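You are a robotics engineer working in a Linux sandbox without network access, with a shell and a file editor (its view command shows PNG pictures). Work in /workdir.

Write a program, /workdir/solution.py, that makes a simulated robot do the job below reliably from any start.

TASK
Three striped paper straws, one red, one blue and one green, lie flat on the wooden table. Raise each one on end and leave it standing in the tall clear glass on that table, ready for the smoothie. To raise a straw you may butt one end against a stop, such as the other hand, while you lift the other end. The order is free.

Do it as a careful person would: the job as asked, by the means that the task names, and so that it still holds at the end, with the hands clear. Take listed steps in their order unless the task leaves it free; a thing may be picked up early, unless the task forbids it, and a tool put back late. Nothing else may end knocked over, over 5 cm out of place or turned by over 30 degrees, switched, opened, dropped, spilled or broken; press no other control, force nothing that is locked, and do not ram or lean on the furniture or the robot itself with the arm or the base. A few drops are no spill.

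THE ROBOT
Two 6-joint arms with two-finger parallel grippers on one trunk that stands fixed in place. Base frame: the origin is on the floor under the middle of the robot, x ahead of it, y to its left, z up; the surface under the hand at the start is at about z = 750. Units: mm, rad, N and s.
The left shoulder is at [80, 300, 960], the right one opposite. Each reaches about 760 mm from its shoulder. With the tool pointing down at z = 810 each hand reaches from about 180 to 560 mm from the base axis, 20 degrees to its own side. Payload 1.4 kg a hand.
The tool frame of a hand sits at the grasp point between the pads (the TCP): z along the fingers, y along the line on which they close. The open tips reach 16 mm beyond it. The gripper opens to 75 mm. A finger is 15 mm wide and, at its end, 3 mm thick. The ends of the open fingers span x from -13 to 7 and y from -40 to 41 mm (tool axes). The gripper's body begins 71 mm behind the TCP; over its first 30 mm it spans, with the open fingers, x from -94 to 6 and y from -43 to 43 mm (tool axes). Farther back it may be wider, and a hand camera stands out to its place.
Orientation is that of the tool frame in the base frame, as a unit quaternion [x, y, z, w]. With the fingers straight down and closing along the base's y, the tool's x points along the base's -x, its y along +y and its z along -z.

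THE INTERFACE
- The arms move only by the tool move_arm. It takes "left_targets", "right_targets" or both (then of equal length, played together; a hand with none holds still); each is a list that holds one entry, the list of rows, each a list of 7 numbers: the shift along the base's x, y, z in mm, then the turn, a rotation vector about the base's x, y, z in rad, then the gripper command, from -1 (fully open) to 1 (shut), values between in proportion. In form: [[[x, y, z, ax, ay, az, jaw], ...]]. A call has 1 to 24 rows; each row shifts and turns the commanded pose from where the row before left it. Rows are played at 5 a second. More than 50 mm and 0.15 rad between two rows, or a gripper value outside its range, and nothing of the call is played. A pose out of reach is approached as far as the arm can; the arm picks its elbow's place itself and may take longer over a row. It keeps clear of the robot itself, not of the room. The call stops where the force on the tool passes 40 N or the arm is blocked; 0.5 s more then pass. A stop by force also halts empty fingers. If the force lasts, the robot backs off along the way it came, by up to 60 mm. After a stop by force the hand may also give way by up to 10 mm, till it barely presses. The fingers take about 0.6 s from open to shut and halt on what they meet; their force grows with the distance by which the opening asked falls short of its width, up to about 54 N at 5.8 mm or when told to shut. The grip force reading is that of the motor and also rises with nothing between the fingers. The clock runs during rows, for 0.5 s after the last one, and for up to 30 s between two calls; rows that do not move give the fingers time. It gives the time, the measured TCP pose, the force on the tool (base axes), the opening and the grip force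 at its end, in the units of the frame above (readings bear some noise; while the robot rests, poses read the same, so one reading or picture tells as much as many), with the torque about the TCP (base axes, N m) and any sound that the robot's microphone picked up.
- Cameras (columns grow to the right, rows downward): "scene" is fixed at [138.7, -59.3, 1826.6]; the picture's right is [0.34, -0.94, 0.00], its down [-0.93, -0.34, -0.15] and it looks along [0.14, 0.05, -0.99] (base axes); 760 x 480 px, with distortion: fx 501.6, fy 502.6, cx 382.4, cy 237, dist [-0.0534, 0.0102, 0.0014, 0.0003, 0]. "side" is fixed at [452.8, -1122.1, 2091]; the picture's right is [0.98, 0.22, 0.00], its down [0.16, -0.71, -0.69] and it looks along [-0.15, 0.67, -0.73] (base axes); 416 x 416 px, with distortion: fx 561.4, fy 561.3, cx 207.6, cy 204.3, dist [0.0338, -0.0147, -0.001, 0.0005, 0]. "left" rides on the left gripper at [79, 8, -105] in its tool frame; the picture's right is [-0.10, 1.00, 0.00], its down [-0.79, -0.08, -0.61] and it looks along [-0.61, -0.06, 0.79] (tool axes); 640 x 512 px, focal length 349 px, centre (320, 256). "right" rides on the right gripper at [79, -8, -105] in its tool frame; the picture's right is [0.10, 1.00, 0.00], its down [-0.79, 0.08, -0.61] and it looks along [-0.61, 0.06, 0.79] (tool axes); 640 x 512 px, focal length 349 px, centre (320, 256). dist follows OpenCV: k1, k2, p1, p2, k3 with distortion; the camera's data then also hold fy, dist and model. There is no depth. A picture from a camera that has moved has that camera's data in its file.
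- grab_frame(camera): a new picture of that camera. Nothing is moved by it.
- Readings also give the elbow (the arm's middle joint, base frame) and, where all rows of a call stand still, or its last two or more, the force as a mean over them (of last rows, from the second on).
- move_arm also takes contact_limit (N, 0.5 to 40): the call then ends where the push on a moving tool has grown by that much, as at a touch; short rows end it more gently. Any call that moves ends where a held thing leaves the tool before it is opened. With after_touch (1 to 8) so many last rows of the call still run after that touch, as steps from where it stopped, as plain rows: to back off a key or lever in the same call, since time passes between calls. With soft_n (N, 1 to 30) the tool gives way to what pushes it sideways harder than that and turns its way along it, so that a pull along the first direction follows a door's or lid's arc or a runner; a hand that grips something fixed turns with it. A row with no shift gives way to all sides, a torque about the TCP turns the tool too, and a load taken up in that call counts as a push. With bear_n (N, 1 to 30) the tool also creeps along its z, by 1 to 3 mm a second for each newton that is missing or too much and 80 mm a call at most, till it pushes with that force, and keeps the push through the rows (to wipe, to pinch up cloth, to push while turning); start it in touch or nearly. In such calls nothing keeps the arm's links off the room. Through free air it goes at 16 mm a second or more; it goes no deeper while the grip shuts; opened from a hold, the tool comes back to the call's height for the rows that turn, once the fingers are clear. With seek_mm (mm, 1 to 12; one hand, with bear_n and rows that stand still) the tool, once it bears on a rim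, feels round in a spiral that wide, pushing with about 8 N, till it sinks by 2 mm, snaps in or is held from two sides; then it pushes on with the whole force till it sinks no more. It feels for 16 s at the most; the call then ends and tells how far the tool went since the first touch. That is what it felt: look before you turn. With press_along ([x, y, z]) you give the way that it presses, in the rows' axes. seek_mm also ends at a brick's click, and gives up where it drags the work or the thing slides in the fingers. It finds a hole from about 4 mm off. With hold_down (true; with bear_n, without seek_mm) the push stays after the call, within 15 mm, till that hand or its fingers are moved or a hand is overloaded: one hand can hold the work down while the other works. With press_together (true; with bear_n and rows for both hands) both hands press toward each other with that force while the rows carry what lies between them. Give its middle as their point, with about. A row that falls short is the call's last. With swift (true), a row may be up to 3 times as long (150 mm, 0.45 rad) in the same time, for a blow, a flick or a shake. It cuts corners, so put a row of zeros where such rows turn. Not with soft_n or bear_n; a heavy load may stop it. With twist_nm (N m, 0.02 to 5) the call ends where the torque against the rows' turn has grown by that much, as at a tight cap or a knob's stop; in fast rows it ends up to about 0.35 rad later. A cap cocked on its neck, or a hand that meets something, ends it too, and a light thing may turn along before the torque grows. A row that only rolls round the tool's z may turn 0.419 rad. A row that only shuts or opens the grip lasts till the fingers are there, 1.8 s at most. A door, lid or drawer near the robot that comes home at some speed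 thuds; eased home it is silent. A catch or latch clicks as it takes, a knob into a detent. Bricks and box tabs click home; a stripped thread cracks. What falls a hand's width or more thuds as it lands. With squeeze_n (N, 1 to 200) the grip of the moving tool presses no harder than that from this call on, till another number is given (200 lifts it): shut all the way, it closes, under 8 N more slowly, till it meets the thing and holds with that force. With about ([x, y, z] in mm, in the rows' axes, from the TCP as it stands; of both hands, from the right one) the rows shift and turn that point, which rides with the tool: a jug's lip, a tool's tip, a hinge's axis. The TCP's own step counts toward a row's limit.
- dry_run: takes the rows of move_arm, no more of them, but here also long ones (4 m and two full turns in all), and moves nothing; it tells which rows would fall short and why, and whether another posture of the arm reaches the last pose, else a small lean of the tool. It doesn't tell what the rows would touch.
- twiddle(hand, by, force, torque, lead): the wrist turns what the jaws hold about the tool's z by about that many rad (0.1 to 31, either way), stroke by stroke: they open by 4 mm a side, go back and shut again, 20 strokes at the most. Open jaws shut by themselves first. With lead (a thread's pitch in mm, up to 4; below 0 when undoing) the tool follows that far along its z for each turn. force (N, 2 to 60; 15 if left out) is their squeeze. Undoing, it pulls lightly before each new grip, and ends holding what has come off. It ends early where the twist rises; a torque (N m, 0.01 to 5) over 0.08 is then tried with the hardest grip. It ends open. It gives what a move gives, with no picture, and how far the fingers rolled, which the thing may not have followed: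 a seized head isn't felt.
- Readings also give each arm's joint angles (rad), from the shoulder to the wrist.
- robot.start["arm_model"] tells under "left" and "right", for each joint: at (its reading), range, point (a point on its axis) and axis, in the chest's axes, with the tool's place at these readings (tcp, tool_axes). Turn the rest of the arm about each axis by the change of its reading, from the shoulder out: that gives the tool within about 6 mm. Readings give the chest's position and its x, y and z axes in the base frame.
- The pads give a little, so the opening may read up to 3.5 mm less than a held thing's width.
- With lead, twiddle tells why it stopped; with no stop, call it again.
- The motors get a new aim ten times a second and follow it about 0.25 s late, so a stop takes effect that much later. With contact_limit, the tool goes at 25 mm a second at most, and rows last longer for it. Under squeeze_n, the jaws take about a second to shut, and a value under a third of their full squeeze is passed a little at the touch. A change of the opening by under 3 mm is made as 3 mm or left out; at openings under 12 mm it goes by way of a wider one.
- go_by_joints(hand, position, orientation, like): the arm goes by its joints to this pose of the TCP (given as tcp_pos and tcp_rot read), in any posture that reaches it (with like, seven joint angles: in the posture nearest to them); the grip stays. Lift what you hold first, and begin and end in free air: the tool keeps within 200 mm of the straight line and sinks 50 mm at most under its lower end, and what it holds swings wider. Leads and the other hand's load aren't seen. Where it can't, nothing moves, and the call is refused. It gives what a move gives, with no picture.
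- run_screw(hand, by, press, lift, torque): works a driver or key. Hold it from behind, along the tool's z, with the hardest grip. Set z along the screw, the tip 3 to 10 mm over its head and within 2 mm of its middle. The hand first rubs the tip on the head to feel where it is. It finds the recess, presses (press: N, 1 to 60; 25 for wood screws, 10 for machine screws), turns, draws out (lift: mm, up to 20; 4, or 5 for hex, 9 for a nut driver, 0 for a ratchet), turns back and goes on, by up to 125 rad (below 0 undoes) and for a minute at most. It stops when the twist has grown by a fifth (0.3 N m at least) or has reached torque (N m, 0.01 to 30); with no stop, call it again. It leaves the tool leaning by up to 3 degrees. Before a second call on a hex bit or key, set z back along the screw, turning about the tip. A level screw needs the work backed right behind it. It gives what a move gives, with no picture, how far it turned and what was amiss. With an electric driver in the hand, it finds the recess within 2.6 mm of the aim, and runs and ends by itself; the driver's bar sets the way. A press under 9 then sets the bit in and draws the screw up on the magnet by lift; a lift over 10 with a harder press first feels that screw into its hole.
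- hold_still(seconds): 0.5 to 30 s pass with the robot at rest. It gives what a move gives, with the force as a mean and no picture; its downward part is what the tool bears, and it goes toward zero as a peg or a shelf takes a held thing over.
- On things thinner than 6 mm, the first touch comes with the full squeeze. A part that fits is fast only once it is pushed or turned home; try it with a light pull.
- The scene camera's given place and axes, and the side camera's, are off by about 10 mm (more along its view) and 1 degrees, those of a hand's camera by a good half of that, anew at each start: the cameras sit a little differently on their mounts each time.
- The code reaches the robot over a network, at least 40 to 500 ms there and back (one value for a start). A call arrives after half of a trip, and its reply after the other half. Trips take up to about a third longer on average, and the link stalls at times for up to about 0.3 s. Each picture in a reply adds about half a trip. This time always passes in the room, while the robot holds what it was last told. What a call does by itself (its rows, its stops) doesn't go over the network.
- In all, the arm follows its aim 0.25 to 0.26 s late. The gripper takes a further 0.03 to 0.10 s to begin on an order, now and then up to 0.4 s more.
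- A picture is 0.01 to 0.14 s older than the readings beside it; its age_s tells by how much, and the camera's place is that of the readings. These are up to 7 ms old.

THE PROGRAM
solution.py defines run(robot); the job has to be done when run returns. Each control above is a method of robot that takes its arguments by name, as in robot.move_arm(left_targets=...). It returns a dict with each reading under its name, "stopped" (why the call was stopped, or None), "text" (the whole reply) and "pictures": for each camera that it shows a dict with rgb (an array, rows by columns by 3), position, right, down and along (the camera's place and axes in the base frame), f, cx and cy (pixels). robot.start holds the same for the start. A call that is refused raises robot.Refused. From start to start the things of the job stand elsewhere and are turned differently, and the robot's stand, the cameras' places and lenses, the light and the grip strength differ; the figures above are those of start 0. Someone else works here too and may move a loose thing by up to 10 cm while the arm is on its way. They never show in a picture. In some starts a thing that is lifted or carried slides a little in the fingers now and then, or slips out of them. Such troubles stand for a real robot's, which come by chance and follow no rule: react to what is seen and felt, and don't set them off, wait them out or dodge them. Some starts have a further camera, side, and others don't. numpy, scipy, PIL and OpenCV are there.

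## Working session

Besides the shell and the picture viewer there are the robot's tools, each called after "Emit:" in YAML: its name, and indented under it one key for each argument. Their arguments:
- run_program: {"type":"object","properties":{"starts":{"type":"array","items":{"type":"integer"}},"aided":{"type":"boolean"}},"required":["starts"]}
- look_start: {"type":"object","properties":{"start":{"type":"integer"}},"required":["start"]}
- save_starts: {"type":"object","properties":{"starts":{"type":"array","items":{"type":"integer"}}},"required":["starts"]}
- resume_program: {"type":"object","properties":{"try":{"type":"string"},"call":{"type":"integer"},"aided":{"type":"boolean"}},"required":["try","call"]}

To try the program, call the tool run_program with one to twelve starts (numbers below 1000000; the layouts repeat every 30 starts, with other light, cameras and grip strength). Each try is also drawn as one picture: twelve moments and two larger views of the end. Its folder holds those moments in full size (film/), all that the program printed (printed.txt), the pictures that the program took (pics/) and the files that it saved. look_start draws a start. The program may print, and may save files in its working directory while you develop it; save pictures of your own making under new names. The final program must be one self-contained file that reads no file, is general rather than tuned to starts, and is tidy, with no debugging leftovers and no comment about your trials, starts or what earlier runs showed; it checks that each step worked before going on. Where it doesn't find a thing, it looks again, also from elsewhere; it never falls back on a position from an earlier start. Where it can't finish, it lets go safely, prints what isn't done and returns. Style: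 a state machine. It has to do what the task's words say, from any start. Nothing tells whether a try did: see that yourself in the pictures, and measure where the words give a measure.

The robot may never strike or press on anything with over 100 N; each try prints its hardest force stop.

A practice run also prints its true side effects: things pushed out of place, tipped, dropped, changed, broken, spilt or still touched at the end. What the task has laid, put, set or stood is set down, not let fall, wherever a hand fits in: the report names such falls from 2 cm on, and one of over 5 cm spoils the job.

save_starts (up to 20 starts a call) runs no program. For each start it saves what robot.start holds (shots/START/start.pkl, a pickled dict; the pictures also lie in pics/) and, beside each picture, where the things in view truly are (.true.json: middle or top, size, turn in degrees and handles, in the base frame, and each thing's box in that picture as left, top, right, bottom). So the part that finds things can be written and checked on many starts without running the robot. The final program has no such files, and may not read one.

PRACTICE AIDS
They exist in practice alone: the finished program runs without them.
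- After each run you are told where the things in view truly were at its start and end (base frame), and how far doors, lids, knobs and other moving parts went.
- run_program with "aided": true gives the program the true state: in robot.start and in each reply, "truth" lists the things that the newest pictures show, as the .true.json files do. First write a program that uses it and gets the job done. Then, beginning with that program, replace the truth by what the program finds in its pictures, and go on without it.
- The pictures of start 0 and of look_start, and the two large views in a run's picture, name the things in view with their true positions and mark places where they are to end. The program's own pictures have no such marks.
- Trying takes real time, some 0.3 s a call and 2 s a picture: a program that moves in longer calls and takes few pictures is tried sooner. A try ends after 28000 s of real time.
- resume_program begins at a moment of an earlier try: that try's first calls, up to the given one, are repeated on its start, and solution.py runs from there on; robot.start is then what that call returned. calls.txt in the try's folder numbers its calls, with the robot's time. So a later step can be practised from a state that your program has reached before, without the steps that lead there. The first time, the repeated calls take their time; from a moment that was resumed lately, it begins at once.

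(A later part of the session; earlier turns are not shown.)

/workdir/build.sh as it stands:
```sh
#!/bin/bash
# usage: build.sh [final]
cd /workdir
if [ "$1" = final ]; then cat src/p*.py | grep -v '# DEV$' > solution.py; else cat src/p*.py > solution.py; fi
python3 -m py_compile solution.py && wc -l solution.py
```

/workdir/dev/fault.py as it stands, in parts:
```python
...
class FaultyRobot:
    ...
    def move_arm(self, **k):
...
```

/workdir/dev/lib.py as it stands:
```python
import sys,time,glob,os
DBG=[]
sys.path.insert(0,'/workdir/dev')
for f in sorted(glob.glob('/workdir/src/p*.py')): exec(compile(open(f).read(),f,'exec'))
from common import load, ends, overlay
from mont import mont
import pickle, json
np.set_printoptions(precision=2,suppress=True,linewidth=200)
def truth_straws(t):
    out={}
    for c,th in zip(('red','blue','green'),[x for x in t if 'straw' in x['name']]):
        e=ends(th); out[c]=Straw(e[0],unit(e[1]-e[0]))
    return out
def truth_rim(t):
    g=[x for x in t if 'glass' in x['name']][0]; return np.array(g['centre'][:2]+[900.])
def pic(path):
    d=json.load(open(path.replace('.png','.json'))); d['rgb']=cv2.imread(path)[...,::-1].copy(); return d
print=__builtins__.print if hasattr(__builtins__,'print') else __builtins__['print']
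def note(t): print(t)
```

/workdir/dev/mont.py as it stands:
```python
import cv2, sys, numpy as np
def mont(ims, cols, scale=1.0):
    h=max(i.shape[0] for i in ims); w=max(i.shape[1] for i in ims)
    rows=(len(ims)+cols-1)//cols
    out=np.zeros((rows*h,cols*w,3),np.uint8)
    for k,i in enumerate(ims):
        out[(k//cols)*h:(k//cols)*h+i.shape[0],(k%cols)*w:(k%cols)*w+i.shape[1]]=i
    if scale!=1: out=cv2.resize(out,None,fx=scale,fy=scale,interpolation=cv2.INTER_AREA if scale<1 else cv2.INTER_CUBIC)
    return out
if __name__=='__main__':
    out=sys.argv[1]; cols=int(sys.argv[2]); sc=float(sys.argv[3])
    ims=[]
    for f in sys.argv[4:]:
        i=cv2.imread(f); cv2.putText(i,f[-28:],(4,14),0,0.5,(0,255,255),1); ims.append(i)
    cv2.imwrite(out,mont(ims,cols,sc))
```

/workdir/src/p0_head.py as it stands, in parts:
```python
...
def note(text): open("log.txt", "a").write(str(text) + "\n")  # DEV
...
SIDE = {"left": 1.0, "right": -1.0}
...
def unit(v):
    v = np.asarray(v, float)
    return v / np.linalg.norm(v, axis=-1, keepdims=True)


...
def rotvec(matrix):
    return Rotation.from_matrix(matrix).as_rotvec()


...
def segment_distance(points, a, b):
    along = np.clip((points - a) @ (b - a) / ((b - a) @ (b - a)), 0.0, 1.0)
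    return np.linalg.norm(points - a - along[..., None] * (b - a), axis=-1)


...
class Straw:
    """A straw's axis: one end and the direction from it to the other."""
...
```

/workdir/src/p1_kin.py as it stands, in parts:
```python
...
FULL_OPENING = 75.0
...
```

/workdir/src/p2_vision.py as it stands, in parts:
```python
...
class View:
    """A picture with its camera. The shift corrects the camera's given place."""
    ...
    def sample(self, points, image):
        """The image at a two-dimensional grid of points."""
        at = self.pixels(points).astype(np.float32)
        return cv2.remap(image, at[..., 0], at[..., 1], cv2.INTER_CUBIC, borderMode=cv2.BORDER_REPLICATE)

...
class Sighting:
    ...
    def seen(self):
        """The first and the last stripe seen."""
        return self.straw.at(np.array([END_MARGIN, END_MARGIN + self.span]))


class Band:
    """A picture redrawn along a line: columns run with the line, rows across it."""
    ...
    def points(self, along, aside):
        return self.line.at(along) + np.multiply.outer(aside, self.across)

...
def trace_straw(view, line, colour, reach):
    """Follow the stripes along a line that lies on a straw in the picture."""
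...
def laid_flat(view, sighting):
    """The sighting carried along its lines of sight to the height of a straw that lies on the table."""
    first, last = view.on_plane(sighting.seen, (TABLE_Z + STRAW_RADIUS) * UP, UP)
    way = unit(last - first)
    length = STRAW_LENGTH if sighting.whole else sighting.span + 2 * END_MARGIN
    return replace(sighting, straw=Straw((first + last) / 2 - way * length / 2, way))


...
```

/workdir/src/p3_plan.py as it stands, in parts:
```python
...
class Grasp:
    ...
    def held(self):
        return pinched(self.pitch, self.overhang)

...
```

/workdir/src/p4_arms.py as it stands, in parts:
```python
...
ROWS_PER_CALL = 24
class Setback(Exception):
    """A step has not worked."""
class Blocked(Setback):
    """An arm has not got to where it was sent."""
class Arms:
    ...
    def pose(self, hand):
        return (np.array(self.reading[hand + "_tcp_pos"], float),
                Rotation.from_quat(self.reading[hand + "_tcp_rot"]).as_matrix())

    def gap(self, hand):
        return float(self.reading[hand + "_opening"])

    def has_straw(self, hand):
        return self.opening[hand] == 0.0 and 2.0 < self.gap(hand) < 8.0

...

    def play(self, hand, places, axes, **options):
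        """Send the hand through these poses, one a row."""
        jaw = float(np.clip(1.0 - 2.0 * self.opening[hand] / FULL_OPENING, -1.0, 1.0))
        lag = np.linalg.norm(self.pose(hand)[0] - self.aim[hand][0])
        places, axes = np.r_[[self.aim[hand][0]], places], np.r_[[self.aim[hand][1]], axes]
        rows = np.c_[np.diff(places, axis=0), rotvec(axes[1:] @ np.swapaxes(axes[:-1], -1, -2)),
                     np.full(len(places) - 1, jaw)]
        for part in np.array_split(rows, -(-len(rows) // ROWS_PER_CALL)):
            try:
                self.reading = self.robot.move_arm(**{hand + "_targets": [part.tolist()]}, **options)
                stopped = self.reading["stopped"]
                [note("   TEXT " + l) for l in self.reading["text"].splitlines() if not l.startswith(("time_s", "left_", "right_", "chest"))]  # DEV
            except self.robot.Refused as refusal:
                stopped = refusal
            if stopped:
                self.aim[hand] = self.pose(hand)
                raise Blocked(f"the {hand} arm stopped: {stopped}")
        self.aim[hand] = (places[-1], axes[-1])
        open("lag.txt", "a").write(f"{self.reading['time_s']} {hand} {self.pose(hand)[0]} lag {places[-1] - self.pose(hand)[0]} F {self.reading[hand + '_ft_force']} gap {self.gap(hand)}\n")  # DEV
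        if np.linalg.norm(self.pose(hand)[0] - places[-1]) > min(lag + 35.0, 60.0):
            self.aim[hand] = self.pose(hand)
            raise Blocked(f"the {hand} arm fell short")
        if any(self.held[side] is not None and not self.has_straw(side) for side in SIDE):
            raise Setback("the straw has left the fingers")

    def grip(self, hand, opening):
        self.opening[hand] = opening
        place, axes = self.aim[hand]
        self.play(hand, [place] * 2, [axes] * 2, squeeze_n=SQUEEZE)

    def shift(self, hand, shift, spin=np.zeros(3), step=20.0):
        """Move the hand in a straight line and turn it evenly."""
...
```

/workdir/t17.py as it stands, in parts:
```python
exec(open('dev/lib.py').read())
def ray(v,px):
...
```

View /workdir/runs/021_start87/film.png

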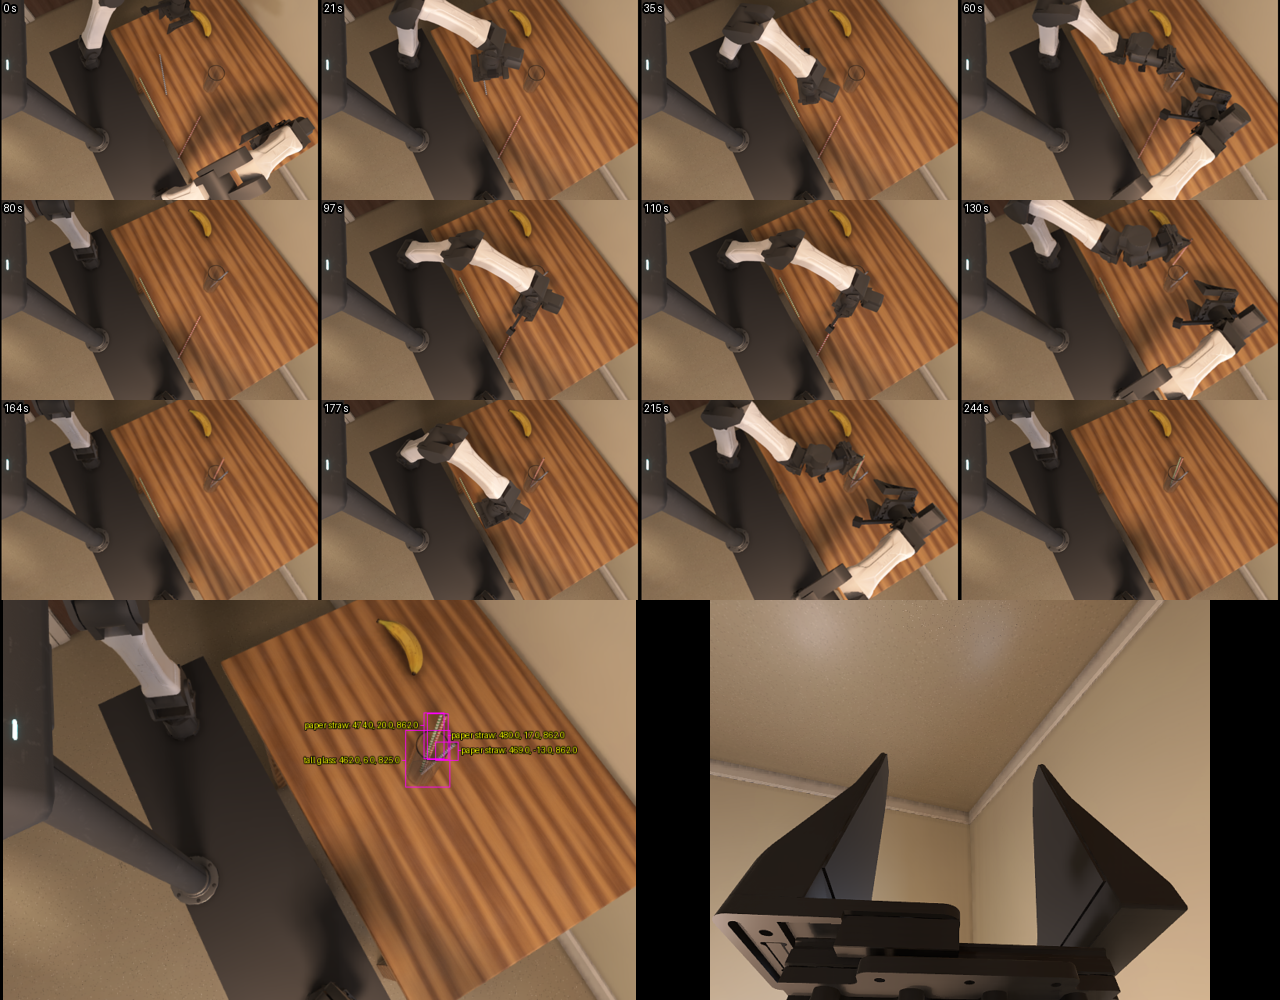

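```bash
cd /workdir && python3 - <<'EOF'
p='src/p4_arms.py'; s=open(p).read()
old=s[s.index("    def play("):s.index("    def grip(")]
new='''    def play(self, hand, places, axes, **options):
        """Send the hand through these poses, one a row, and check that it has followed."""
        jaw = float(np.clip(1.0 - 2.0 * self.opening[hand] / FULL_OPENING, -1.0, 1.0))
        lead = self.aim[hand][0] - self.pose(hand)[0]
        places, axes = np.r_[[self.aim[hand][0]], places], np.r_[[self.aim[hand][1]], axes]
        rows = np.c_[np.diff(places, axis=0), rotvec(axes[1:] @ np.swapaxes(axes[:-1], -1, -2)),
                     np.full(len(places) - 1, jaw)]
        self.aim[hand], allowed = (places[-1], axes[-1]), 35.0
        for part in np.array_split(rows, -(-len(rows) // ROWS_PER_CALL)):
            try:
                self.reading = self.robot.move_arm(**{hand + "_targets": [part.tolist()]}, **options)
            except self.robot.Refused as refusal:
                self.give_up(hand, f"was refused its rows: {refusal}")
            [note("   TEXT " + l) for l in self.reading["text"].splitlines() if not l.startswith(("time_s", "left_", "right_", "chest", "left joints", "right joints"))]  # DEV
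            if self.reading["stopped"]:
                self.give_up(hand, f"stopped: {self.reading['stopped']}")
            if f"{hand} hand out of reach" in self.reading["text"]:
                self.aim[hand], allowed = (self.pose(hand)[0] + lead, axes[-1]), 15.0
                break
        open("lag.txt", "a").write(f"{self.reading['time_s']} {hand} {self.pose(hand)[0]} lag {places[-1] - self.pose(hand)[0]} F {self.reading[hand + '_ft_force']} gap {self.gap(hand)}\\n")  # DEV
        if np.linalg.norm(self.pose(hand)[0] - places[-1]) > min(np.linalg.norm(lead) + allowed, 60.0):
            self.give_up(hand, "fell short")
        if any(self.held[side] is not None and not self.has_straw(side) for side in SIDE):
            raise Setback("the straw has left the fingers")

    def give_up(self, hand, why):
        self.aim[hand] = self.pose(hand)
        raise Blocked(f"the {hand} arm {why}")

'''
s=s.replace(old,new)
open(p,'w').write(s)
EOF
./build.sh
```

```text
1720 solution.py
```

Emit:
run_program:
  starts: [87,57,95,96,97,98,99,100,101,102,103,104]

```text
start 87: the program ran to its end; ended at 245 s after 164 calls; force stops 0; side effects: none; picture: runs/022_start87/film.png
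truly, at the start (base frame, mm): paper straw middle [273.0, -140.0, 753.0], turned -148.0 degrees; tall glass middle [462.0, 6.0, 825.0], turned -68.0 degrees; paper straw middle [313.0, 157.0, 753.0], turned 70.0 degrees; paper straw middle [209.0, 91.0, 753.0], turned -93.0 degrees; banana middle [604.0, 300.0, 769.0], turned 90.0 degrees
truly, at the end (base frame, mm): paper straw middle [480.0, 15.0, 862.0], turned -138.0 degrees; tall glass middle [462.0, 6.0, 825.0], turned -68.0 degrees; paper straw middle [468.0, -13.0, 862.0], turned 105.0 degrees; paper straw middle [475.0, 20.0, 862.0], turned 46.0 degrees
All straws stand in the glass.

start 57: the program ran to its end; ended at 226 s after 151 calls; force stops 0; side effects: none; picture: runs/022_start57/film.png
truly, at the start (base frame, mm): paper straw middle [273.0, -140.0, 753.0], turned -148.0 degrees; tall glass middle [462.0, 6.0, 825.0], turned -68.0 degrees; paper straw middle [313.0, 157.0, 753.0], turned 70.0 degrees; paper straw middle [209.0, 91.0, 753.0], turned -93.0 degrees; banana middle [604.0, 300.0, 769.0], turned 90.0 degrees
truly, at the end (base frame, mm): paper straw middle [475.0, 21.0, 862.0], turned -118.0 degrees; tall glass middle [462.0, 6.0, 825.0], turned -68.0 degrees; paper straw middle [470.0, -14.0, 862.0], turned 101.0 degrees; paper straw middle [460.0, -15.0, 862.0], turned 85.0 degrees
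All straws stand in the glass.

start 95: the program ran to its end; ended at 230 s after 158 calls; force stops 0; side effects: none; picture: runs/022_start95/film.png
truly, at the start (base frame, mm): paper straw middle [371.0, -211.0, 753.0], turned -15.0 degrees; tall glass middle [544.0, -12.0, 825.0], turned 163.0 degrees; paper straw middle [414.0, 250.0, 753.0], turned -154.0 degrees; paper straw middle [340.0, -36.0, 753.0], turned 73.0 degrees; banana middle [666.0, 300.0, 769.0], turned 90.0 degrees
truly, at the end (base frame, mm): paper straw middle [553.0, 7.0, 862.0], turned 78.0 degrees; tall glass middle [544.0, -12.0, 825.0], turned 163.0 degrees; paper straw middle [551.0, -32.0, 862.0], turned 107.0 degrees; paper straw middle [545.0, 9.0, 862.0], turned 86.0 degrees
All straws stand in the glass.

start 96: the program ran to its end; ended at 267 s after 191 calls; force stops 0; side effects: none; picture: runs/022_start96/film.png
truly, at the start (base frame, mm): paper straw middle [440.0, -251.0, 753.0], turned -27.0 degrees; tall glass middle [525.0, 56.0, 825.0], turned 143.0 degrees; paper straw middle [449.0, 139.0, 753.0], turned -3.0 degrees; paper straw middle [314.0, -90.0, 753.0], turned -121.0 degrees; banana middle [650.0, 207.0, 769.0], turned 90.0 degrees
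truly, at the end (base frame, mm): paper straw middle [539.0, 42.0, 862.0], turned -38.0 degrees; tall glass middle [525.0, 56.0, 825.0], turned 143.0 degrees; paper straw middle [526.0, 77.0, 862.0], turned -92.0 degrees; paper straw middle [540.0, 69.0, 862.0], turned -138.0 degrees
All straws stand in the glass.

start 97: the program ran to its end; ended at 238 s after 155 calls; force stops 0; side effects: none; picture: runs/022_start97/film.png
truly, at the start (base frame, mm): paper straw middle [405.0, -196.0, 753.0], turned -64.0 degrees; tall glass middle [543.0, 12.0, 825.0], turned -70.0 degrees; paper straw middle [540.0, 219.0, 753.0], turned 114.0 degrees; paper straw middle [330.0, 46.0, 753.0], turned -65.0 degrees; banana middle [703.0, 300.0, 769.0], turned 90.0 degrees
truly, at the end (base frame, mm): paper straw middle [553.0, 30.0, 862.0], turned -110.0 degrees; tall glass middle [543.0, 12.0, 825.0], turned -70.0 degrees; paper straw middle [542.0, -9.0, 862.0], turned -101.0 degrees; paper straw middle [551.0, -8.0, 862.0], turned -83.0 degrees
All straws stand in the glass.

start 98: the program ran to its end; ended at 251 s after 157 calls; force stops 0; side effects: none; picture: runs/022_start98/film.png
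truly, at the start (base frame, mm): paper straw middle [398.0, -186.0, 753.0], turned 13.0 degrees; tall glass middle [408.0, -58.0, 825.0], turned 57.0 degrees; paper straw middle [311.0, 124.0, 753.0], turned -113.0 degrees; paper straw middle [228.0, -85.0, 753.0], turned 125.0 degrees; banana middle [600.0, 253.0, 769.0], turned 90.0 degrees
truly, at the end (base frame, mm): paper straw middle [427.0, -64.0, 862.0], turned -32.0 degrees; tall glass middle [408.0, -58.0, 825.0], turned 57.0 degrees; paper straw middle [417.0, -77.0, 862.0], turned -68.0 degrees; paper straw middle [417.0, -40.0, 862.0], turned -114.0 degrees
All straws stand in the glass.

start 99: the program ran to its end; ended at 356 s after 221 calls; force stops 0; side effects: none; picture: runs/022_start99/film.png
truly, at the start (base frame, mm): paper straw middle [673.0, -279.0, 753.0], turned 173.0 degrees; tall glass middle [772.0, -19.0, 825.0], turned 23.0 degrees; paper straw middle [607.0, 146.0, 753.0], turned 88.0 degrees; paper straw middle [453.0, -68.0, 753.0], turned 147.0 degrees
truly, at the end (base frame, mm): paper straw middle [773.0, 2.0, 862.0], turned 85.0 degrees; tall glass middle [772.0, -19.0, 825.0], turned 23.0 degrees; paper straw middle [775.0, -38.0, 862.0], turned -65.0 degrees; paper straw middle [784.0, -2.0, 862.0], turned -113.0 degrees
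All straws stand in the glass.

start 100: the program ran to its end; ended at 318 s after 199 calls; force stops 0; side effects: none; picture: runs/022_start100/film.png
truly, at the start (base frame, mm): paper straw middle [389.0, -168.0, 753.0], turned -180.0 degrees; tall glass middle [491.0, -52.0, 825.0], turned -54.0 degrees; paper straw middle [416.0, 202.0, 753.0], turned 62.0 degrees; paper straw middle [289.0, -22.0, 753.0], turned -12.0 degrees; banana middle [600.0, 331.0, 769.0], turned 90.0 degrees
truly, at the end (base frame, mm): paper straw middle [500.0, -33.0, 862.0], turned -111.0 degrees; tall glass middle [491.0, -52.0, 825.0], turned -54.0 degrees; paper straw middle [497.0, -73.0, 862.0], turned 98.0 degrees; paper straw middle [491.0, -72.0, 862.0], turned -93.0 degrees
All straws stand in the glass.

start 101: the program ran to its end; ended at 335 s after 169 calls; force stops 0; side effects: none; picture: runs/022_start101/film.png
truly, at the start (base frame, mm): paper straw middle [466.0, -175.0, 753.0], turned -110.0 degrees; tall glass middle [685.0, 41.0, 825.0], turned 164.0 degrees; paper straw middle [547.0, 277.0, 753.0], turned 76.0 degrees; paper straw middle [421.0, 49.0, 753.0], turned 41.0 degrees
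truly, at the end (base frame, mm): paper straw middle [685.0, 61.0, 862.0], turned -96.0 degrees; tall glass middle [685.0, 41.0, 825.0], turned 164.0 degrees; paper straw middle [699.0, 53.0, 861.0], turned -138.0 degrees; paper straw middle [691.0, 22.0, 862.0], turned 112.0 degrees
All straws stand in the glass.

start 102: the program ran to its end; ended at 322 s after 195 calls; force stops 0; side effects: none; picture: runs/022_start102/film.png
truly, at the start (base frame, mm): paper straw middle [408.0, -2.0, 753.0], turned -8.0 degrees; tall glass middle [314.0, 136.0, 825.0], turned -165.0 degrees; paper straw middle [404.0, 355.0, 753.0], turned 61.0 degrees; paper straw middle [235.0, 234.0, 753.0], turned -3.0 degrees; banana middle [600.0, 404.0, 769.0], turned 90.0 degrees
truly, at the end (base frame, mm): paper straw middle [315.0, 157.0, 862.0], turned 100.0 degrees; tall glass middle [314.0, 136.0, 825.0], turned -165.0 degrees; paper straw middle [315.0, 152.0, 862.0], turned 101.0 degrees; paper straw middle [323.0, 119.0, 862.0], turned -66.0 degrees
All straws stand in the glass.

start 103: the program ran to its end; ended at 385 s after 193 calls; force stops 0; side effects: none; picture: runs/022_start103/film.png
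truly, at the start (base frame, mm): paper straw middle [434.0, 18.0, 753.0], turned 105.0 degrees; tall glass middle [366.0, 169.0, 825.0], turned 4.0 degrees; paper straw middle [447.0, 319.0, 753.0], turned 101.0 degrees; paper straw middle [255.0, 175.0, 753.0], turned 121.0 degrees; banana middle [650.0, 366.0, 769.0], turned 90.0 degrees
truly, at the end (base frame, mm): paper straw middle [375.0, 187.0, 862.0], turned -113.0 degrees; tall glass middle [366.0, 169.0, 825.0], turned 4.0 degrees; paper straw middle [384.0, 171.0, 861.0], turned 7.0 degrees; paper straw middle [373.0, 150.0, 862.0], turned 104.0 degrees
approach: a straw has been moved
approach: a straw has been moved
approach: a straw has been moved
All straws stand in the glass.

start 104: the program ran to its end; ended at 246 s after 150 calls; force stops 0; side effects: none; picture: runs/022_start104/film.png
truly, at the start (base frame, mm): paper straw middle [328.0, -112.0, 753.0], turned -41.0 degrees; tall glass middle [361.0, 180.0, 825.0], turned -134.0 degrees; paper straw middle [295.0, 314.0, 753.0], turned -14.0 degrees; paper straw middle [277.0, 118.0, 753.0], turned 103.0 degrees; banana middle [600.0, 391.0, 769.0], turned 90.0 degrees
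truly, at the end (base frame, mm): paper straw middle [368.0, 199.0, 862.0], turned 84.0 degrees; tall glass middle [361.0, 180.0, 825.0], turned -134.0 degrees; paper straw middle [379.0, 186.0, 861.0], turned 28.0 degrees; paper straw middle [363.0, 159.0, 862.0], turned 90.0 degrees
All straws stand in the glass.
```

```bash
cd /workdir && grep -h "TEXT" runs/022_*/log.txt | sed -E 's/[-0-9.]+/#/g' | sort | uniq -c; grep -v "rim fits" runs/022_start103/log.txt | sed -n 1,75p | cut -c1-200; ls runs/022_start103/pics | grep png | head -40
```

```text
      6    TEXT left hand out of reach, approached as far as the arm can: row # (row #: the arm would meet the robot's body; short by # mm and # rad)
   ring [363.  173.5 900. ] 0.117 True
[0] SURVEY
   ring [363.  173.5 900. ] 0.119 True
   lying [407.2 120.4 753. ] [458.5 -69.8 753. ] n22 c0.94
   lying [425.7 419.8 753. ] [462.4 226.2 753. ] n22 c0.93
   lying [204.2 263.4 753. ] [306.3  95.  753. ] n22 c0.87
[9] CHOOSE
   plan right at [453.3 -50.5 753. ] way [-0.3  1.  -0. ] pitch 0 tilt 0 over 20.0 relay False cost 0.8
[9] APPROACH
   seen red n11 m0.13 moved [1.7 4.7 4.3] slide -0.2/-4.5 slope 2.1 yaw -0.1 z 757.3
   ring [363.  173.5 900. ] 0.116 True
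!! approach: a straw has been moved
[20] RECOVER
[20] SURVEY
   ring [363.  173.5 900. ] 0.118 True
   lying [194.4 279.3 753. ] [296.7 111.  753. ] n24 c0.84
   lying [407.2 120.4 753. ] [458.4 -69.8 753. ] n22 c0.95
   lying [425.6 419.7 753. ] [462.4 226.2 753. ] n22 c0.95
   lying [179.6 204.6 753. ] [203.6 400.2 753. ] n9 c0.38
      ignored
[30] CHOOSE
   plan left at [429.3 400.1 753. ] way [ 0.2 -1.   0. ] pitch 0 tilt 0 over 20.0 relay False cost 1.3
[30] APPROACH
   seen blue n13 m0.12 moved [8.  1.2 1.5] slide -1.4/-1.4 slope -0.9 yaw -2.0 z 754.5
   ring [363.  173.5 900. ] 0.120 True
!! approach: a straw has been moved
[38] RECOVER
[38] SURVEY
   ring [363.  173.5 900. ] 0.118 True
   lying [194.5 279.4 753. ] [296.7 111.  753. ] n24 c0.85
   lying [407.1 120.4 753. ] [458.5 -69.8 753. ] n22 c0.93
   lying [425.5 419.7 753. ] [462.4 226.2 753. ] n22 c0.94
[44] CHOOSE
   plan left at [458.6 245.9 753. ] way [-0.2  1.  -0. ] pitch 0 tilt 0 over 20.0 relay False cost 1.3
[44] APPROACH
   seen blue n14 m0.09 moved [10.9 -6.8  2. ] slide -0.2/8.1 slope -0.2 yaw -2.0 z 755.0
   ring [363.  173.5 900. ] 0.118 True
!! approach: a straw has been moved
[55] RECOVER
[55] SURVEY
   ring [363.  173.5 900. ] 0.118 True
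   lying [194.4 279.3 753. ] [296.7 110.9 753. ] n24 c0.82
   lying [407.2 120.4 753. ] [458.5 -69.8 753. ] n22 c0.95
   lying [425.6 419.8 753. ] [462.5 226.2 753. ] n22 c0.95
[65] CHOOSE
   plan left at [286.3 128.  753. ] way [-0.5  0.9 -0. ] pitch 0 tilt -5 over 20.0 relay False cost 2.6
[65] APPROACH
   seen green n17 m0.06 moved [ 13.3 -36.3   4.6] slide -0.2/38.1 slope -2.4 yaw -2.2 z 757.6
   ring [345. 118. 900.] 0.030 False
   seen green n10 m0.07 moved [-5.5  4.9 -5.1] slide -0.2/-7.3 slope -2.3 yaw 0.2 z 752.5
   ring [ 100.5 -360.5  900. ] 0.042 False
   seen green n11 m0.12 moved [-2.5  1.   0.6] slide 0.4/-1.7 slope -2.3 yaw -0.2 z 753.2
[86] GRASP
   hover F 1.3
   again [ 0.5 -1.   2.1] F 4.8
   again [ 0.8 -1.2  1.7] F 6.8
   again [ 0.8 -1.5  1.8] F 9.4
   again [ 0.8 -1.7  1.7] F 8.5
   overdrive 16.4
   touch miss [ 0.3 -1.   2.3] F [3.3, -6.3, 5.3]
   closed 5.1 F 12.6 load 5.1 z 1.5
   held n8 pinch [ 1.7 -0.4 14.4] way [ 0.3 10.7] first -6.4 gap 5.1
[100] CARRY
   ring [408.  67. 900.] 0.038 False
   ring [370.5 155.5 900. ] 0.119 True
   descent [-60. -54.   0.] cost 0.2/0.3 watch [-168.6 -131.9  194. ] x [-0.8  0.6  0.2]
   held n8 pinch [ 1.9 -0.2 13.8] way [ 0.1 10.7] first -5.0 gap 5.1
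   aim off [-3.7  5.7 -0.2]
[128] ALIGN
   upright n19 m0.10 rise -6.1 seen rim [360.  177.  920.2]
      tip [-8.1 -0.6 52.5] lean [4.4 2.5] rim [358.3 163.3 906.1] d[-12.2   7.8   6.1] over 19.3 way [-4.9 10.8]
   descent [-60. -54.   0.] cost 0.2
   upright n20 m0.14 rise -0.4 seen rim [360.  177.  920.1]
      tip [ 2.3 -5.4 15.3] lean [-0.3 -0.1] rim [359.6 164.5 906.1] d[1.3 1.1 0. ] over 18.9 way [-4.8 10.7]
      miss -16.0 [-0.6 -1.4 -0.7 -0.6 -1.4 -0.7]
000_left.png
000_right.png
000_scene.png
000_side.png
004_scene.png
008_right.png
009_scene.png
013_scene.png
016_left.png
017_scene.png
019_scene.png
023_left.png
024_scene.png
028_scene.png
032_left.png
033_scene.png
036_left.png
037_scene.png
040_left.png
053_left.png
054_scene.png
059_scene.png
063_left.png
067_right.png
069_right.png
072_right.png
076_right.png
078_right.png
094_right.png
098_scene.png
102_right.png
103_scene.png
105_right.png
106_scene.png
110_right.png
118_right.png
119_scene.png
123_right.png
126_left.png
127_left.png
```

```bash
cd /workdir && sed -n 110,410p src/p2_vision.py
```

```text
    @property
    def whole(self):
        return self.span > (STRIPE_COUNT - 2.5) * STRIPE_PITCH and self.stripes > STRIPE_COUNT - 5

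    @property
    def seen(self):
        """The first and the last stripe seen."""
        return self.straw.at(np.array([END_MARGIN, END_MARGIN + self.span]))


class Band:
    """A picture redrawn along a line: columns run with the line, rows across it."""
    STEP = 0.6

    def __init__(self, view, line, reach, width, flat=False):
        self.line = line
        self.across = unit(np.cross(line.way, UP if flat else line.middle - view.place))
        self.along = np.arange(reach[0], reach[1], self.STEP)
        self.aside = np.arange(-int(width / self.STEP), int(width / self.STEP) + 1) * self.STEP
        points = self.points(self.along[None, :], self.aside[:, None])
        self.image, self.shown = view.sample(points, view.shade), view.shows(points)

    def points(self, along, aside):
        return self.line.at(along) + np.multiply.outer(aside, self.across)

    def striped_lines(self, colour, angle, count):
        """The most likely striped lines, best first."""
        evidence = thin_stripes(self.image @ shade_of(colour), self.STEP) * self.shown
        evidence = np.maximum(evidence, -0.03).astype(np.float32)[:, ::4]
        along = self.along[::4] - self.along.mean()
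        slopes = np.tan(np.arange(-angle, angle + 0.005, 0.01))
        rows, columns = np.indices(evidence.shape, dtype=np.float32)
        votes = np.array([cv2.remap(evidence, columns, rows + (slope * along / self.STEP).astype(np.float32),
                                    cv2.INTER_LINEAR).sum(1) for slope in slopes])
        peaks = np.argwhere(votes == ndimage.maximum_filter(votes, (9, 9)))
        lines = []
        for turned, row in sorted(peaks, key=lambda peak: -votes[tuple(peak)])[:count]:
            offset = self.aside[row] - slopes[turned] * self.along.mean()
            lines.append(Straw(self.points(0.0, offset), unit(self.line.way + slopes[turned] * self.across)))
        return lines

    def clearest_rows(self, shade):
        """The middle of the straw, or one side of it where the stripes break at the paper's seam."""
        cores = [np.abs(self.aside - middle) < half for middle, half in ((0.0, 1.6), (-1.5, 1.0), (1.5, 1.0))]
        waves = [stripe_wave(self.image[core].mean(0, keepdims=True) @ shade, self.STEP) for core in cores]
        return cores[np.argmax([np.percentile(wave, 65) for wave in waves] * np.array([1.3, 1.0, 1.0]))]

    def stripe_points(self, colour):
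        """The middles of the stripes that lie in a row along the band, their numbers and their shade."""
        shade = shade_of(colour)
        core = self.clearest_rows(shade)
        profile = ndimage.gaussian_filter1d(self.image[core].mean(0), 0.8 / self.STEP, axis=0, mode="nearest")
        reach = int(round(0.45 * STRIPE_PITCH / self.STEP))
        response = ((np.roll(profile, reach, 0) + np.roll(profile, -reach, 0)) / 2 - profile) @ shade
        shown = ndimage.minimum_filter1d(self.shown[core].all(0), 2 * reach + 3, mode="constant")
        peaks = np.flatnonzero((response == ndimage.maximum_filter1d(response, 2 * reach + 1)) & shown)
        if len(peaks) < 4:
            return None
        gaps = []
        for side in (-1, 1):
            nearby = profile[peaks[:, None] + side * np.arange(2, reach + 2)]
            gaps.append(nearby[np.arange(len(peaks)), np.argmax(nearby @ shade, axis=1)])
        dip = (gaps[0] + gaps[1]) / 2 - profile[peaks]
        depth = np.minimum(gaps[0] @ shade, gaps[1] @ shade) - profile[peaks] @ shade
        strong = depth > max(0.2 * np.sort(depth)[-min(5, len(peaks))], 0.01)
        if colour and strong.any():
            strong[strong] = of_colour(dip[strong], colour)
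        unlike = np.linalg.norm(gaps[0] - gaps[1], axis=1)[strong]
        peaks, dip = peaks[strong], dip[strong]
        along = self.along[peaks] + self.STEP * np.array([peak_offset(response, peak) for peak in peaks])
        chosen, numbers = longest_row(along)
        if len(chosen) < 5:
            return None
        # A true stripe has white paper on both sides, unlike the mouth of the straw.
        keep = np.ones(len(chosen), bool)
        for end, inner in ((0, slice(1, 4)), (-1, slice(-4, -1))):
            keep[end] = unlike[chosen[end]] < 0.55 * np.median(dip[chosen[inner]] @ shade)
        chosen, numbers = chosen[keep], numbers[keep]
        weight = stripe_wave(self.image @ shade, self.STEP, 2)[:, peaks[chosen]]
        weight = np.maximum(weight - 0.4 * weight.max(0), 0.0)
        aside = self.aside @ weight / weight.sum(0)
        return self.points(along[chosen], aside), numbers - numbers[0], np.median(dip[chosen], axis=0)


def longest_row(places):
    """The longest run of places spaced evenly, but for perspective and short gaps: their indices and numbers."""
    gaps = np.diff(places)
    gaps = gaps[(gaps > 0.65 * STRIPE_PITCH) & (gaps < 1.45 * STRIPE_PITCH)]
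    if len(gaps) < 3:
        return np.array([], int), np.array([])
    rate, bend = mesh(np.arange(0.86, 1.15, 0.006) / np.median(gaps), np.linspace(-1.5e-4, 1.5e-4, 25))
    along = places - np.median(places)
    counts = np.outer(rate, along) + np.outer(bend, along ** 2)
    votes = np.exp(2j * np.pi * counts).sum(1)
    best = np.argmax(np.abs(votes) - 4e3 * np.abs(bend))
    counts = counts[best] - np.angle(votes[best]) / (2 * np.pi)
    numbers = np.round(counts)
    chosen = np.flatnonzero(np.abs(counts - numbers) < 0.17)
    chosen = max(np.split(chosen, np.flatnonzero(np.diff(numbers[chosen]) > 4) + 1), key=len)
    paired = np.flatnonzero(np.diff(numbers[chosen]) == 1)
    chosen = chosen[paired[0]:paired[-1] + 2] if len(paired) else chosen[:0]
    return chosen, numbers[chosen]


def fit_stripes(view, points, numbers, guess):
    """The line in space whose evenly spaced stripes appear where these points do, and the misfit in pixels."""
    seen, middle = view.pixels(points), points.mean(0)
    along = (numbers - numbers.mean()) * STRIPE_PITCH
    across = frame(guess.way, view.place - middle)[:, 1:]

    def line(x):
        return Straw(middle + x[:3], unit(guess.way + across @ x[3:]))

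    def misses(x):
        return np.r_[(view.pixels(line(x).at(along)) - seen).ravel() / 0.3, x[:3] / 60.0, x[3:] / 0.08]

    result = least_squares(misses, np.zeros(5), loss="soft_l1", x_scale=[1, 1, 1, 0.01, 0.01])
    face = line(result.x)
    misfit = 0.3 * np.median(np.linalg.norm(result.fun[:2 * len(along)].reshape(-1, 2), axis=1))
    return Straw(face.at(along[0] - END_MARGIN), face.way), misfit


def trace_straw(view, line, colour, reach):
    """Follow the stripes along a line that lies on a straw in the picture."""
    guess = line
    for _ in range(3):
        found = Band(view, line, reach, 5.0).stripe_points(colour)
        if found is None:
            return None
        points, numbers, stripe = found
        line, misfit = fit_stripes(view, points, numbers, guess)
        reach = (numbers[-1] * STRIPE_PITCH - STRAW_LENGTH - 10.0, STRAW_LENGTH + 20.0)
    if misfit > 0.8 or stripe @ shade_of(colour) < 0.32:
        return None
    axis = line.shifted(-STRAW_RADIUS * frame(line.way, view.place - line.middle)[:, 2])
    found = Sighting(axis, len(numbers), numbers[-1] * STRIPE_PITCH, colour_of(stripe))
    found.contrast, found.misfit = stripe @ shade_of(colour), misfit  # DEV
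    return found


def straws_near(view, guess, width, angle, colour=None, lying=False, least=6):
    """Measure in space the straws within a width and an angle of the guess, the most stripes first."""
    reach = (-20.0 - width, STRAW_LENGTH + 20.0 + width)
    lines = Band(view, guess, reach, width + 100.0 * angle, lying).striped_lines(colour, angle, 6)
    sightings = [trace_straw(view, line, colour, reach) for line in lines]
    return sorted((found for found in sightings if found and found.stripes >= least), key=lambda found: -found.stripes)


def end_beyond(view, stripe, way):
    """How far beyond its outermost stripe a lying straw ends, if bare table shows there; else None."""
    band = Band(view, Straw(stripe, way), (-30.0, 36.0), 9.0)
    warmth = band.image[..., 0] - band.image[..., 2]
    table = np.median(warmth[np.abs(band.aside) > 6.0][:, band.along < 0.0])
    core = np.abs(band.aside) < 1.6
    bare = (warmth[core].mean(0) > table - 0.3) & band.shown[core].all(0) & (band.along > 0.0)
    starts = np.flatnonzero(np.lib.stride_tricks.sliding_window_view(bare, int(12.0 / band.STEP)).all(1))
    return band.along[starts[0]] - 1.5 if len(starts) else None


def laid_flat(view, sighting):
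    """The sighting carried along its lines of sight to the height of a straw that lies on the table."""
    first, last = view.on_plane(sighting.seen, (TABLE_Z + STRAW_RADIUS) * UP, UP)
    way = unit(last - first)
    length = STRAW_LENGTH if sighting.whole else sighting.span + 2 * END_MARGIN
    return replace(sighting, straw=Straw((first + last) / 2 - way * length / 2, way))


def lying_straws(view):
    """Search a picture for striped straws that lie on the table."""
    step = 1.5
    points = level_grid(TABLE_MIDDLE + 2 * STRAW_RADIUS * UP, TABLE_REACH, step)
    grey = view.sample(points, view.grey)
    size = int(np.hypot(*grey.shape))
    best, best_angle = np.zeros(grey.shape, np.float32), np.zeros(grey.shape, np.float32)
    for angle in np.arange(0.0, 180.0, 3.0):
        warp = cv2.getRotationMatrix2D((grey.shape[1] / 2, grey.shape[0] / 2), angle, 1.0)
        warp[:, 2] += size / 2 - np.array(grey.shape[::-1]) / 2
        evidence = thin_stripes(cv2.warpAffine(grey, warp, (size, size), borderMode=cv2.BORDER_REPLICATE), step)
        evidence = cv2.blur(evidence, (int(120 / step), 1))
        evidence = cv2.warpAffine(evidence, warp, grey.shape[::-1], flags=cv2.WARP_INVERSE_MAP | cv2.INTER_LINEAR)
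        best_angle[evidence > best] = angle
        best = np.maximum(best, evidence)
    best *= view.shows(points)
    sightings = []
    for _ in range(10):
        at = np.unravel_index(np.argmax(best), best.shape)
        if best[at] < 0.03:
            break
        way = heading(np.radians(90.0 - best_angle[at]))
        line = Straw(points[at] - way * STRAW_LENGTH / 2, way)
        best[segment_distance(points, line.at(50.0), line.at(150.0)) < 10.0] = 0.0
        found = trace_straw(view, line, None, (-70.0, STRAW_LENGTH + 70.0))
        if (not found or found.stripes < max(8, 0.85 * found.span / STRIPE_PITCH)
                or abs(found.seen[:, 2].mean() - TABLE_Z) > 70.0):
            continue
        found = laid_flat(view, found)
        best[segment_distance(points, *found.straw.at(np.array([-40.0, found.span + 50.0]))) < 14.0] = 0.0
        if all(segment_distance(found.seen, old.straw.at(-50.0), old.straw.at(250.0)).max() > 4.0 for old in sightings):
            sightings.append(found)
    return sightings


def dark_line(inner, middle, outer):
    return 0.7 * np.minimum(inner, outer) + 0.15 * (inner + outer) - middle


def ring_search(view, middle, reach):
    """The middle of the best dark ring of the rim's size on a level plane, and its strength."""
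    step, count = 1.5, 36
    border = int(RIM_RADIUS / step) + 5
    points = level_grid(middle, np.add(reach, border * step), step)
    grey = cv2.GaussianBlur(view.sample(points, view.grey), (0, 0), 0.6)

    def moved(shift):
        warp = np.array([[1, 0, shift[1] / step], [0, 1, shift[0] / step]])
        return cv2.warpAffine(grey, warp, grey.shape[::-1], flags=cv2.WARP_INVERSE_MAP | cv2.INTER_LINEAR)

    total = np.zeros(grey.shape, np.float32)
    for way in heading(np.arange(count) * 2 * np.pi / count):
        total += np.clip(dark_line(*(moved(way * (RIM_RADIUS + d)) for d in (-4.5, 0.0, 4.5))), -0.04, 0.12) / count
    total = (total * view.shows(points))[border:-border, border:-border]
    at = np.unravel_index(np.argmax(total), total.shape)
    return points[border:-border, border:-border][at], float(total[at])


def fit_rim(view, middle):
    """The rim in space, from the darkest line near a ring: its middle, its axis and the share of it that fits."""
    angles, across = np.arange(0.0, 2 * np.pi, np.pi / 48), np.arange(-9.0, 9.1, 0.5)
    tilt = np.zeros(2)
    for _ in range(4):
        ways = heading(angles) @ turn([*tilt, 0.0]).T
        grey = view.sample(middle + ways[:, None] * (RIM_RADIUS + across)[:, None], view.grey)
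        grey = ndimage.gaussian_filter(grey, (0.6, 1.0), mode=("wrap", "nearest"))
        dark = dark_line(grey[:, :-12], grey[:, 6:-6], grey[:, 12:]) - 0.002 * across[6:-6] ** 2
        peaks = dark.argmax(1)
        radii = RIM_RADIUS + across[6 + peaks] + 0.5 * np.array([peak_offset(*pair) for pair in zip(dark, peaks)])
        darkest = middle + ways * radii[:, None]
        weight = np.clip(dark.max(1) / 0.12, 0.0, 1.0)

        def misses(x):
            points = view.on_plane(darkest, x[:3], turn([x[3], x[4], 0.0]) @ UP)
            return np.r_[weight * (np.linalg.norm(points - x[:3], axis=1) - RIM_RADIUS) / 0.4, x[3:] / 0.04]

        result = least_squares(misses, np.r_[middle, tilt], loss="cauchy", x_scale=[1, 1, 1, 0.01, 0.01])
        middle, tilt = result.x[:3], result.x[3:]
    return middle, turn([*tilt, 0.0]) @ UP, float(np.mean((weight > 0.3) & (np.abs(result.fun[:-2]) < 2.5 * weight)))


def rim_from_near(view, guess, reach):
    """The middle and the axis of the rim as a hand's camera sees them, or None."""
    sight = unit(guess - view.place)
    rings = [ring_search(view, guess + sight * further, (reach, reach)) for further in np.arange(-45.0, 46.0, 15.0)]
    fits = [fit_rim(view, middle) for middle, strength in sorted(rings, key=lambda ring: -ring[1])[:4] if strength > 0.03]
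    fits = [fit for fit in fits if fit[1][2] > np.cos(0.22) and fit[2] > 0.6]
    note(f"      rim fits {[(np.round(np.degrees(f[1][:2]), 1).tolist(), round(f[2], 2)) for f in fits]}")  # DEV
    return max(fits, key=lambda fit: fit[2])[:2] if fits else None


def camera_correction(view, pose, opening):
    """How far a hand's camera sits from its given place (tool frame), judged by where it sees the finger tips."""
    step = 0.5
    y, z = np.meshgrid(np.arange(-16.0, 16.1, step), np.arange(8.0, -22.0, -step))
    wedge = ((z <= 0.0) & (np.abs(y) < 1.6 - 0.26 * z)) * np.exp(z / 12.0)
    pattern = np.float32(cv2.GaussianBlur(wedge, (0, 0), 2.0 / step) - cv2.GaussianBlur(wedge, (0, 0), 0.5 / step))
    apex = np.unravel_index(np.argmin(y ** 2 + z ** 2), y.shape)
    y, z = np.meshgrid(np.arange(-36.0, 36.1, step), np.arange(44.0, -52.0, -step))
    camera = (view.place - pose[0]) @ pose[1]
    crosswise, offsets = [], []
    for side in (-1.0, 1.0):
        tip = np.array([6.0, side * (opening / 2 + 1.7), 15.5])
        grid = tip + np.stack([np.zeros(y.shape), y, z], -1)
        woody = view.sample(pose[0] + grid @ pose[1].T, view.shade) @ np.float32([1.7, 0.0, -0.7])
        table = np.percentile(woody, 70)
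        match = cv2.matchTemplate(np.clip(woody, table - 1.0, table), pattern - pattern.mean(), cv2.TM_CCORR)
        at = np.unravel_index(np.argmax(match), match.shape)
        ray = unit(grid[at[0] + apex[0], at[1] + apex[1]] - camera)
        crosswise.append(np.eye(3) - np.outer(ray, ray))
        offsets.append(crosswise[-1] @ (tip - camera))
    shift, misfit = np.linalg.lstsq(np.vstack(crosswise), np.concatenate(offsets), rcond=None)[:2]
    return shift if np.linalg.norm(shift) < 26.0 and misfit.sum() < 10.0 else None


def bare_wood(view):
    """A function that tells how far places on the table are from anything that is not of the table's colour."""
    step = 4.0
    points = level_grid(TABLE_MIDDLE, TABLE_REACH, step)
    shade = cv2.GaussianBlur(view.sample(points, view.shade), (0, 0), 1.5)
    warmth = shade[..., 0] - shade[..., 1]
    usual = np.median(warmth[np.linalg.norm(points - TABLE_MIDDLE, axis=-1) < 200.0])
    distance = step * ndimage.distance_transform_edt((warmth > 0.6 * usual) & view.shows(points))

    def room_at(places):
        index = (places - points[0, 0])[..., :2] / step
        return ndimage.map_coordinates(distance, np.moveaxis(index, -1, 0), order=1)

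    return room_at
```

```bash
cd /workdir && cat > t18.py <<'EOF'
exec(open('dev/lib.py').read())
outs=[]
for n in ('004','009','013','017','024'):
    v=View(pic(f'runs/022_start103/pics/{n}_scene.png'))
    print(n)
    for e,f in (([407.2,120.4,753],[458.5,-69.8,753]),([425.7,419.8,753],[462.4,226.2,753]),([204.2,263.4,753],[306.3,95,753])):
        s=Straw(np.array(e,float),unit(np.subtract(f,e)))
        a=trace_straw(v,s,None,(-60.,257.))
        print('  ',a and (a.stripes,a.span,laid_flat(v,a).seen.ravel(),round(a.contrast,2),round(a.misfit,2), segment_distance(laid_flat(v,a).seen,s.end,s.far_end)))
    b=Band(v,s,(-80,280),30.)
    img=v.sample(b.points(b.along[None,:],b.aside[:,None]),v.rgb)
    outs.append(cv2.resize(img[...,::-1],None,fx=2,fy=2))
cv2.imwrite('v/a.png',np.vstack(outs))
EOF
python3 t18.py
```

```text
004
   (22, np.float64(186.06), array([408.59, 115.14, 753.  , 457.05, -64.5 , 753.  ]), np.float32(0.94), np.float64(0.09), array([0.03, 0.02]))
   (22, np.float64(186.06), array([426.68, 414.36, 753.  , 461.41, 231.57, 753.  ]), np.float32(0.94), np.float64(0.07), array([0.05, 0.02]))
   (24, np.float64(221.5), array([197.25, 274.76, 753.  , 312.16,  85.39, 753.  ]), np.float32(0.85), np.float64(0.14), array([13.32, 11.18]))
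009
   (22, np.float64(186.06), array([408.61, 115.14, 753.  , 456.94, -64.53, 753.  ]), np.float32(0.97), np.float64(0.1), array([0.  , 0.14]))
   (22, np.float64(186.06), array([426.59, 414.34, 753.  , 461.46, 231.58, 753.  ]), np.float32(0.95), np.float64(0.08), array([0.14, 0.08]))
   (24, np.float64(221.5), array([197.36, 274.88, 753.  , 312.12,  85.42, 753.  ]), np.float32(0.84), np.float64(0.16), array([13.36, 11.14]))
013
   (22, np.float64(186.06), array([408.67, 115.16, 753.  , 456.96, -64.52, 753.  ]), np.float32(0.95), np.float64(0.13), array([0.05, 0.11]))
   (22, np.float64(186.06), array([426.58, 414.31, 753.  , 461.4 , 231.54, 753.  ]), np.float32(0.95), np.float64(0.08), array([0.16, 0.01]))
   (24, np.float64(221.5), array([197.27, 274.7 , 753.  , 312.23,  85.37, 753.  ]), np.float32(0.84), np.float64(0.19), array([13.26, 11.24]))
017
   (22, np.float64(186.06), array([408.66, 115.15, 753.  , 456.93, -64.54, 753.  ]), np.float32(0.95), np.float64(0.11), array([0.05, 0.15]))
   (22, np.float64(186.06), array([426.56, 414.33, 753.  , 461.49, 231.58, 753.  ]), np.float32(0.95), np.float64(0.09), array([0.17, 0.11]))
   (24, np.float64(221.5), array([197.31, 274.84, 753.  , 312.13,  85.43, 753.  ]), np.float32(0.85), np.float64(0.19), array([13.36, 11.14]))
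024
   (22, np.float64(186.06), array([408.6 , 115.14, 753.  , 457.04, -64.51, 753.  ]), np.float32(0.95), np.float64(0.11), array([0.02, 0.03]))
   (21, np.float64(177.2), array([427.37, 410.06, 753.  , 460.59, 236.  , 753.  ]), np.float32(0.95), np.float64(0.07), array([0.18, 0.04]))
   (24, np.float64(221.5), array([197.16, 274.67, 753.  , 312.27,  85.43, 753.  ]), np.float32(0.85), np.float64(0.16), array([13.29, 11.21]))
```

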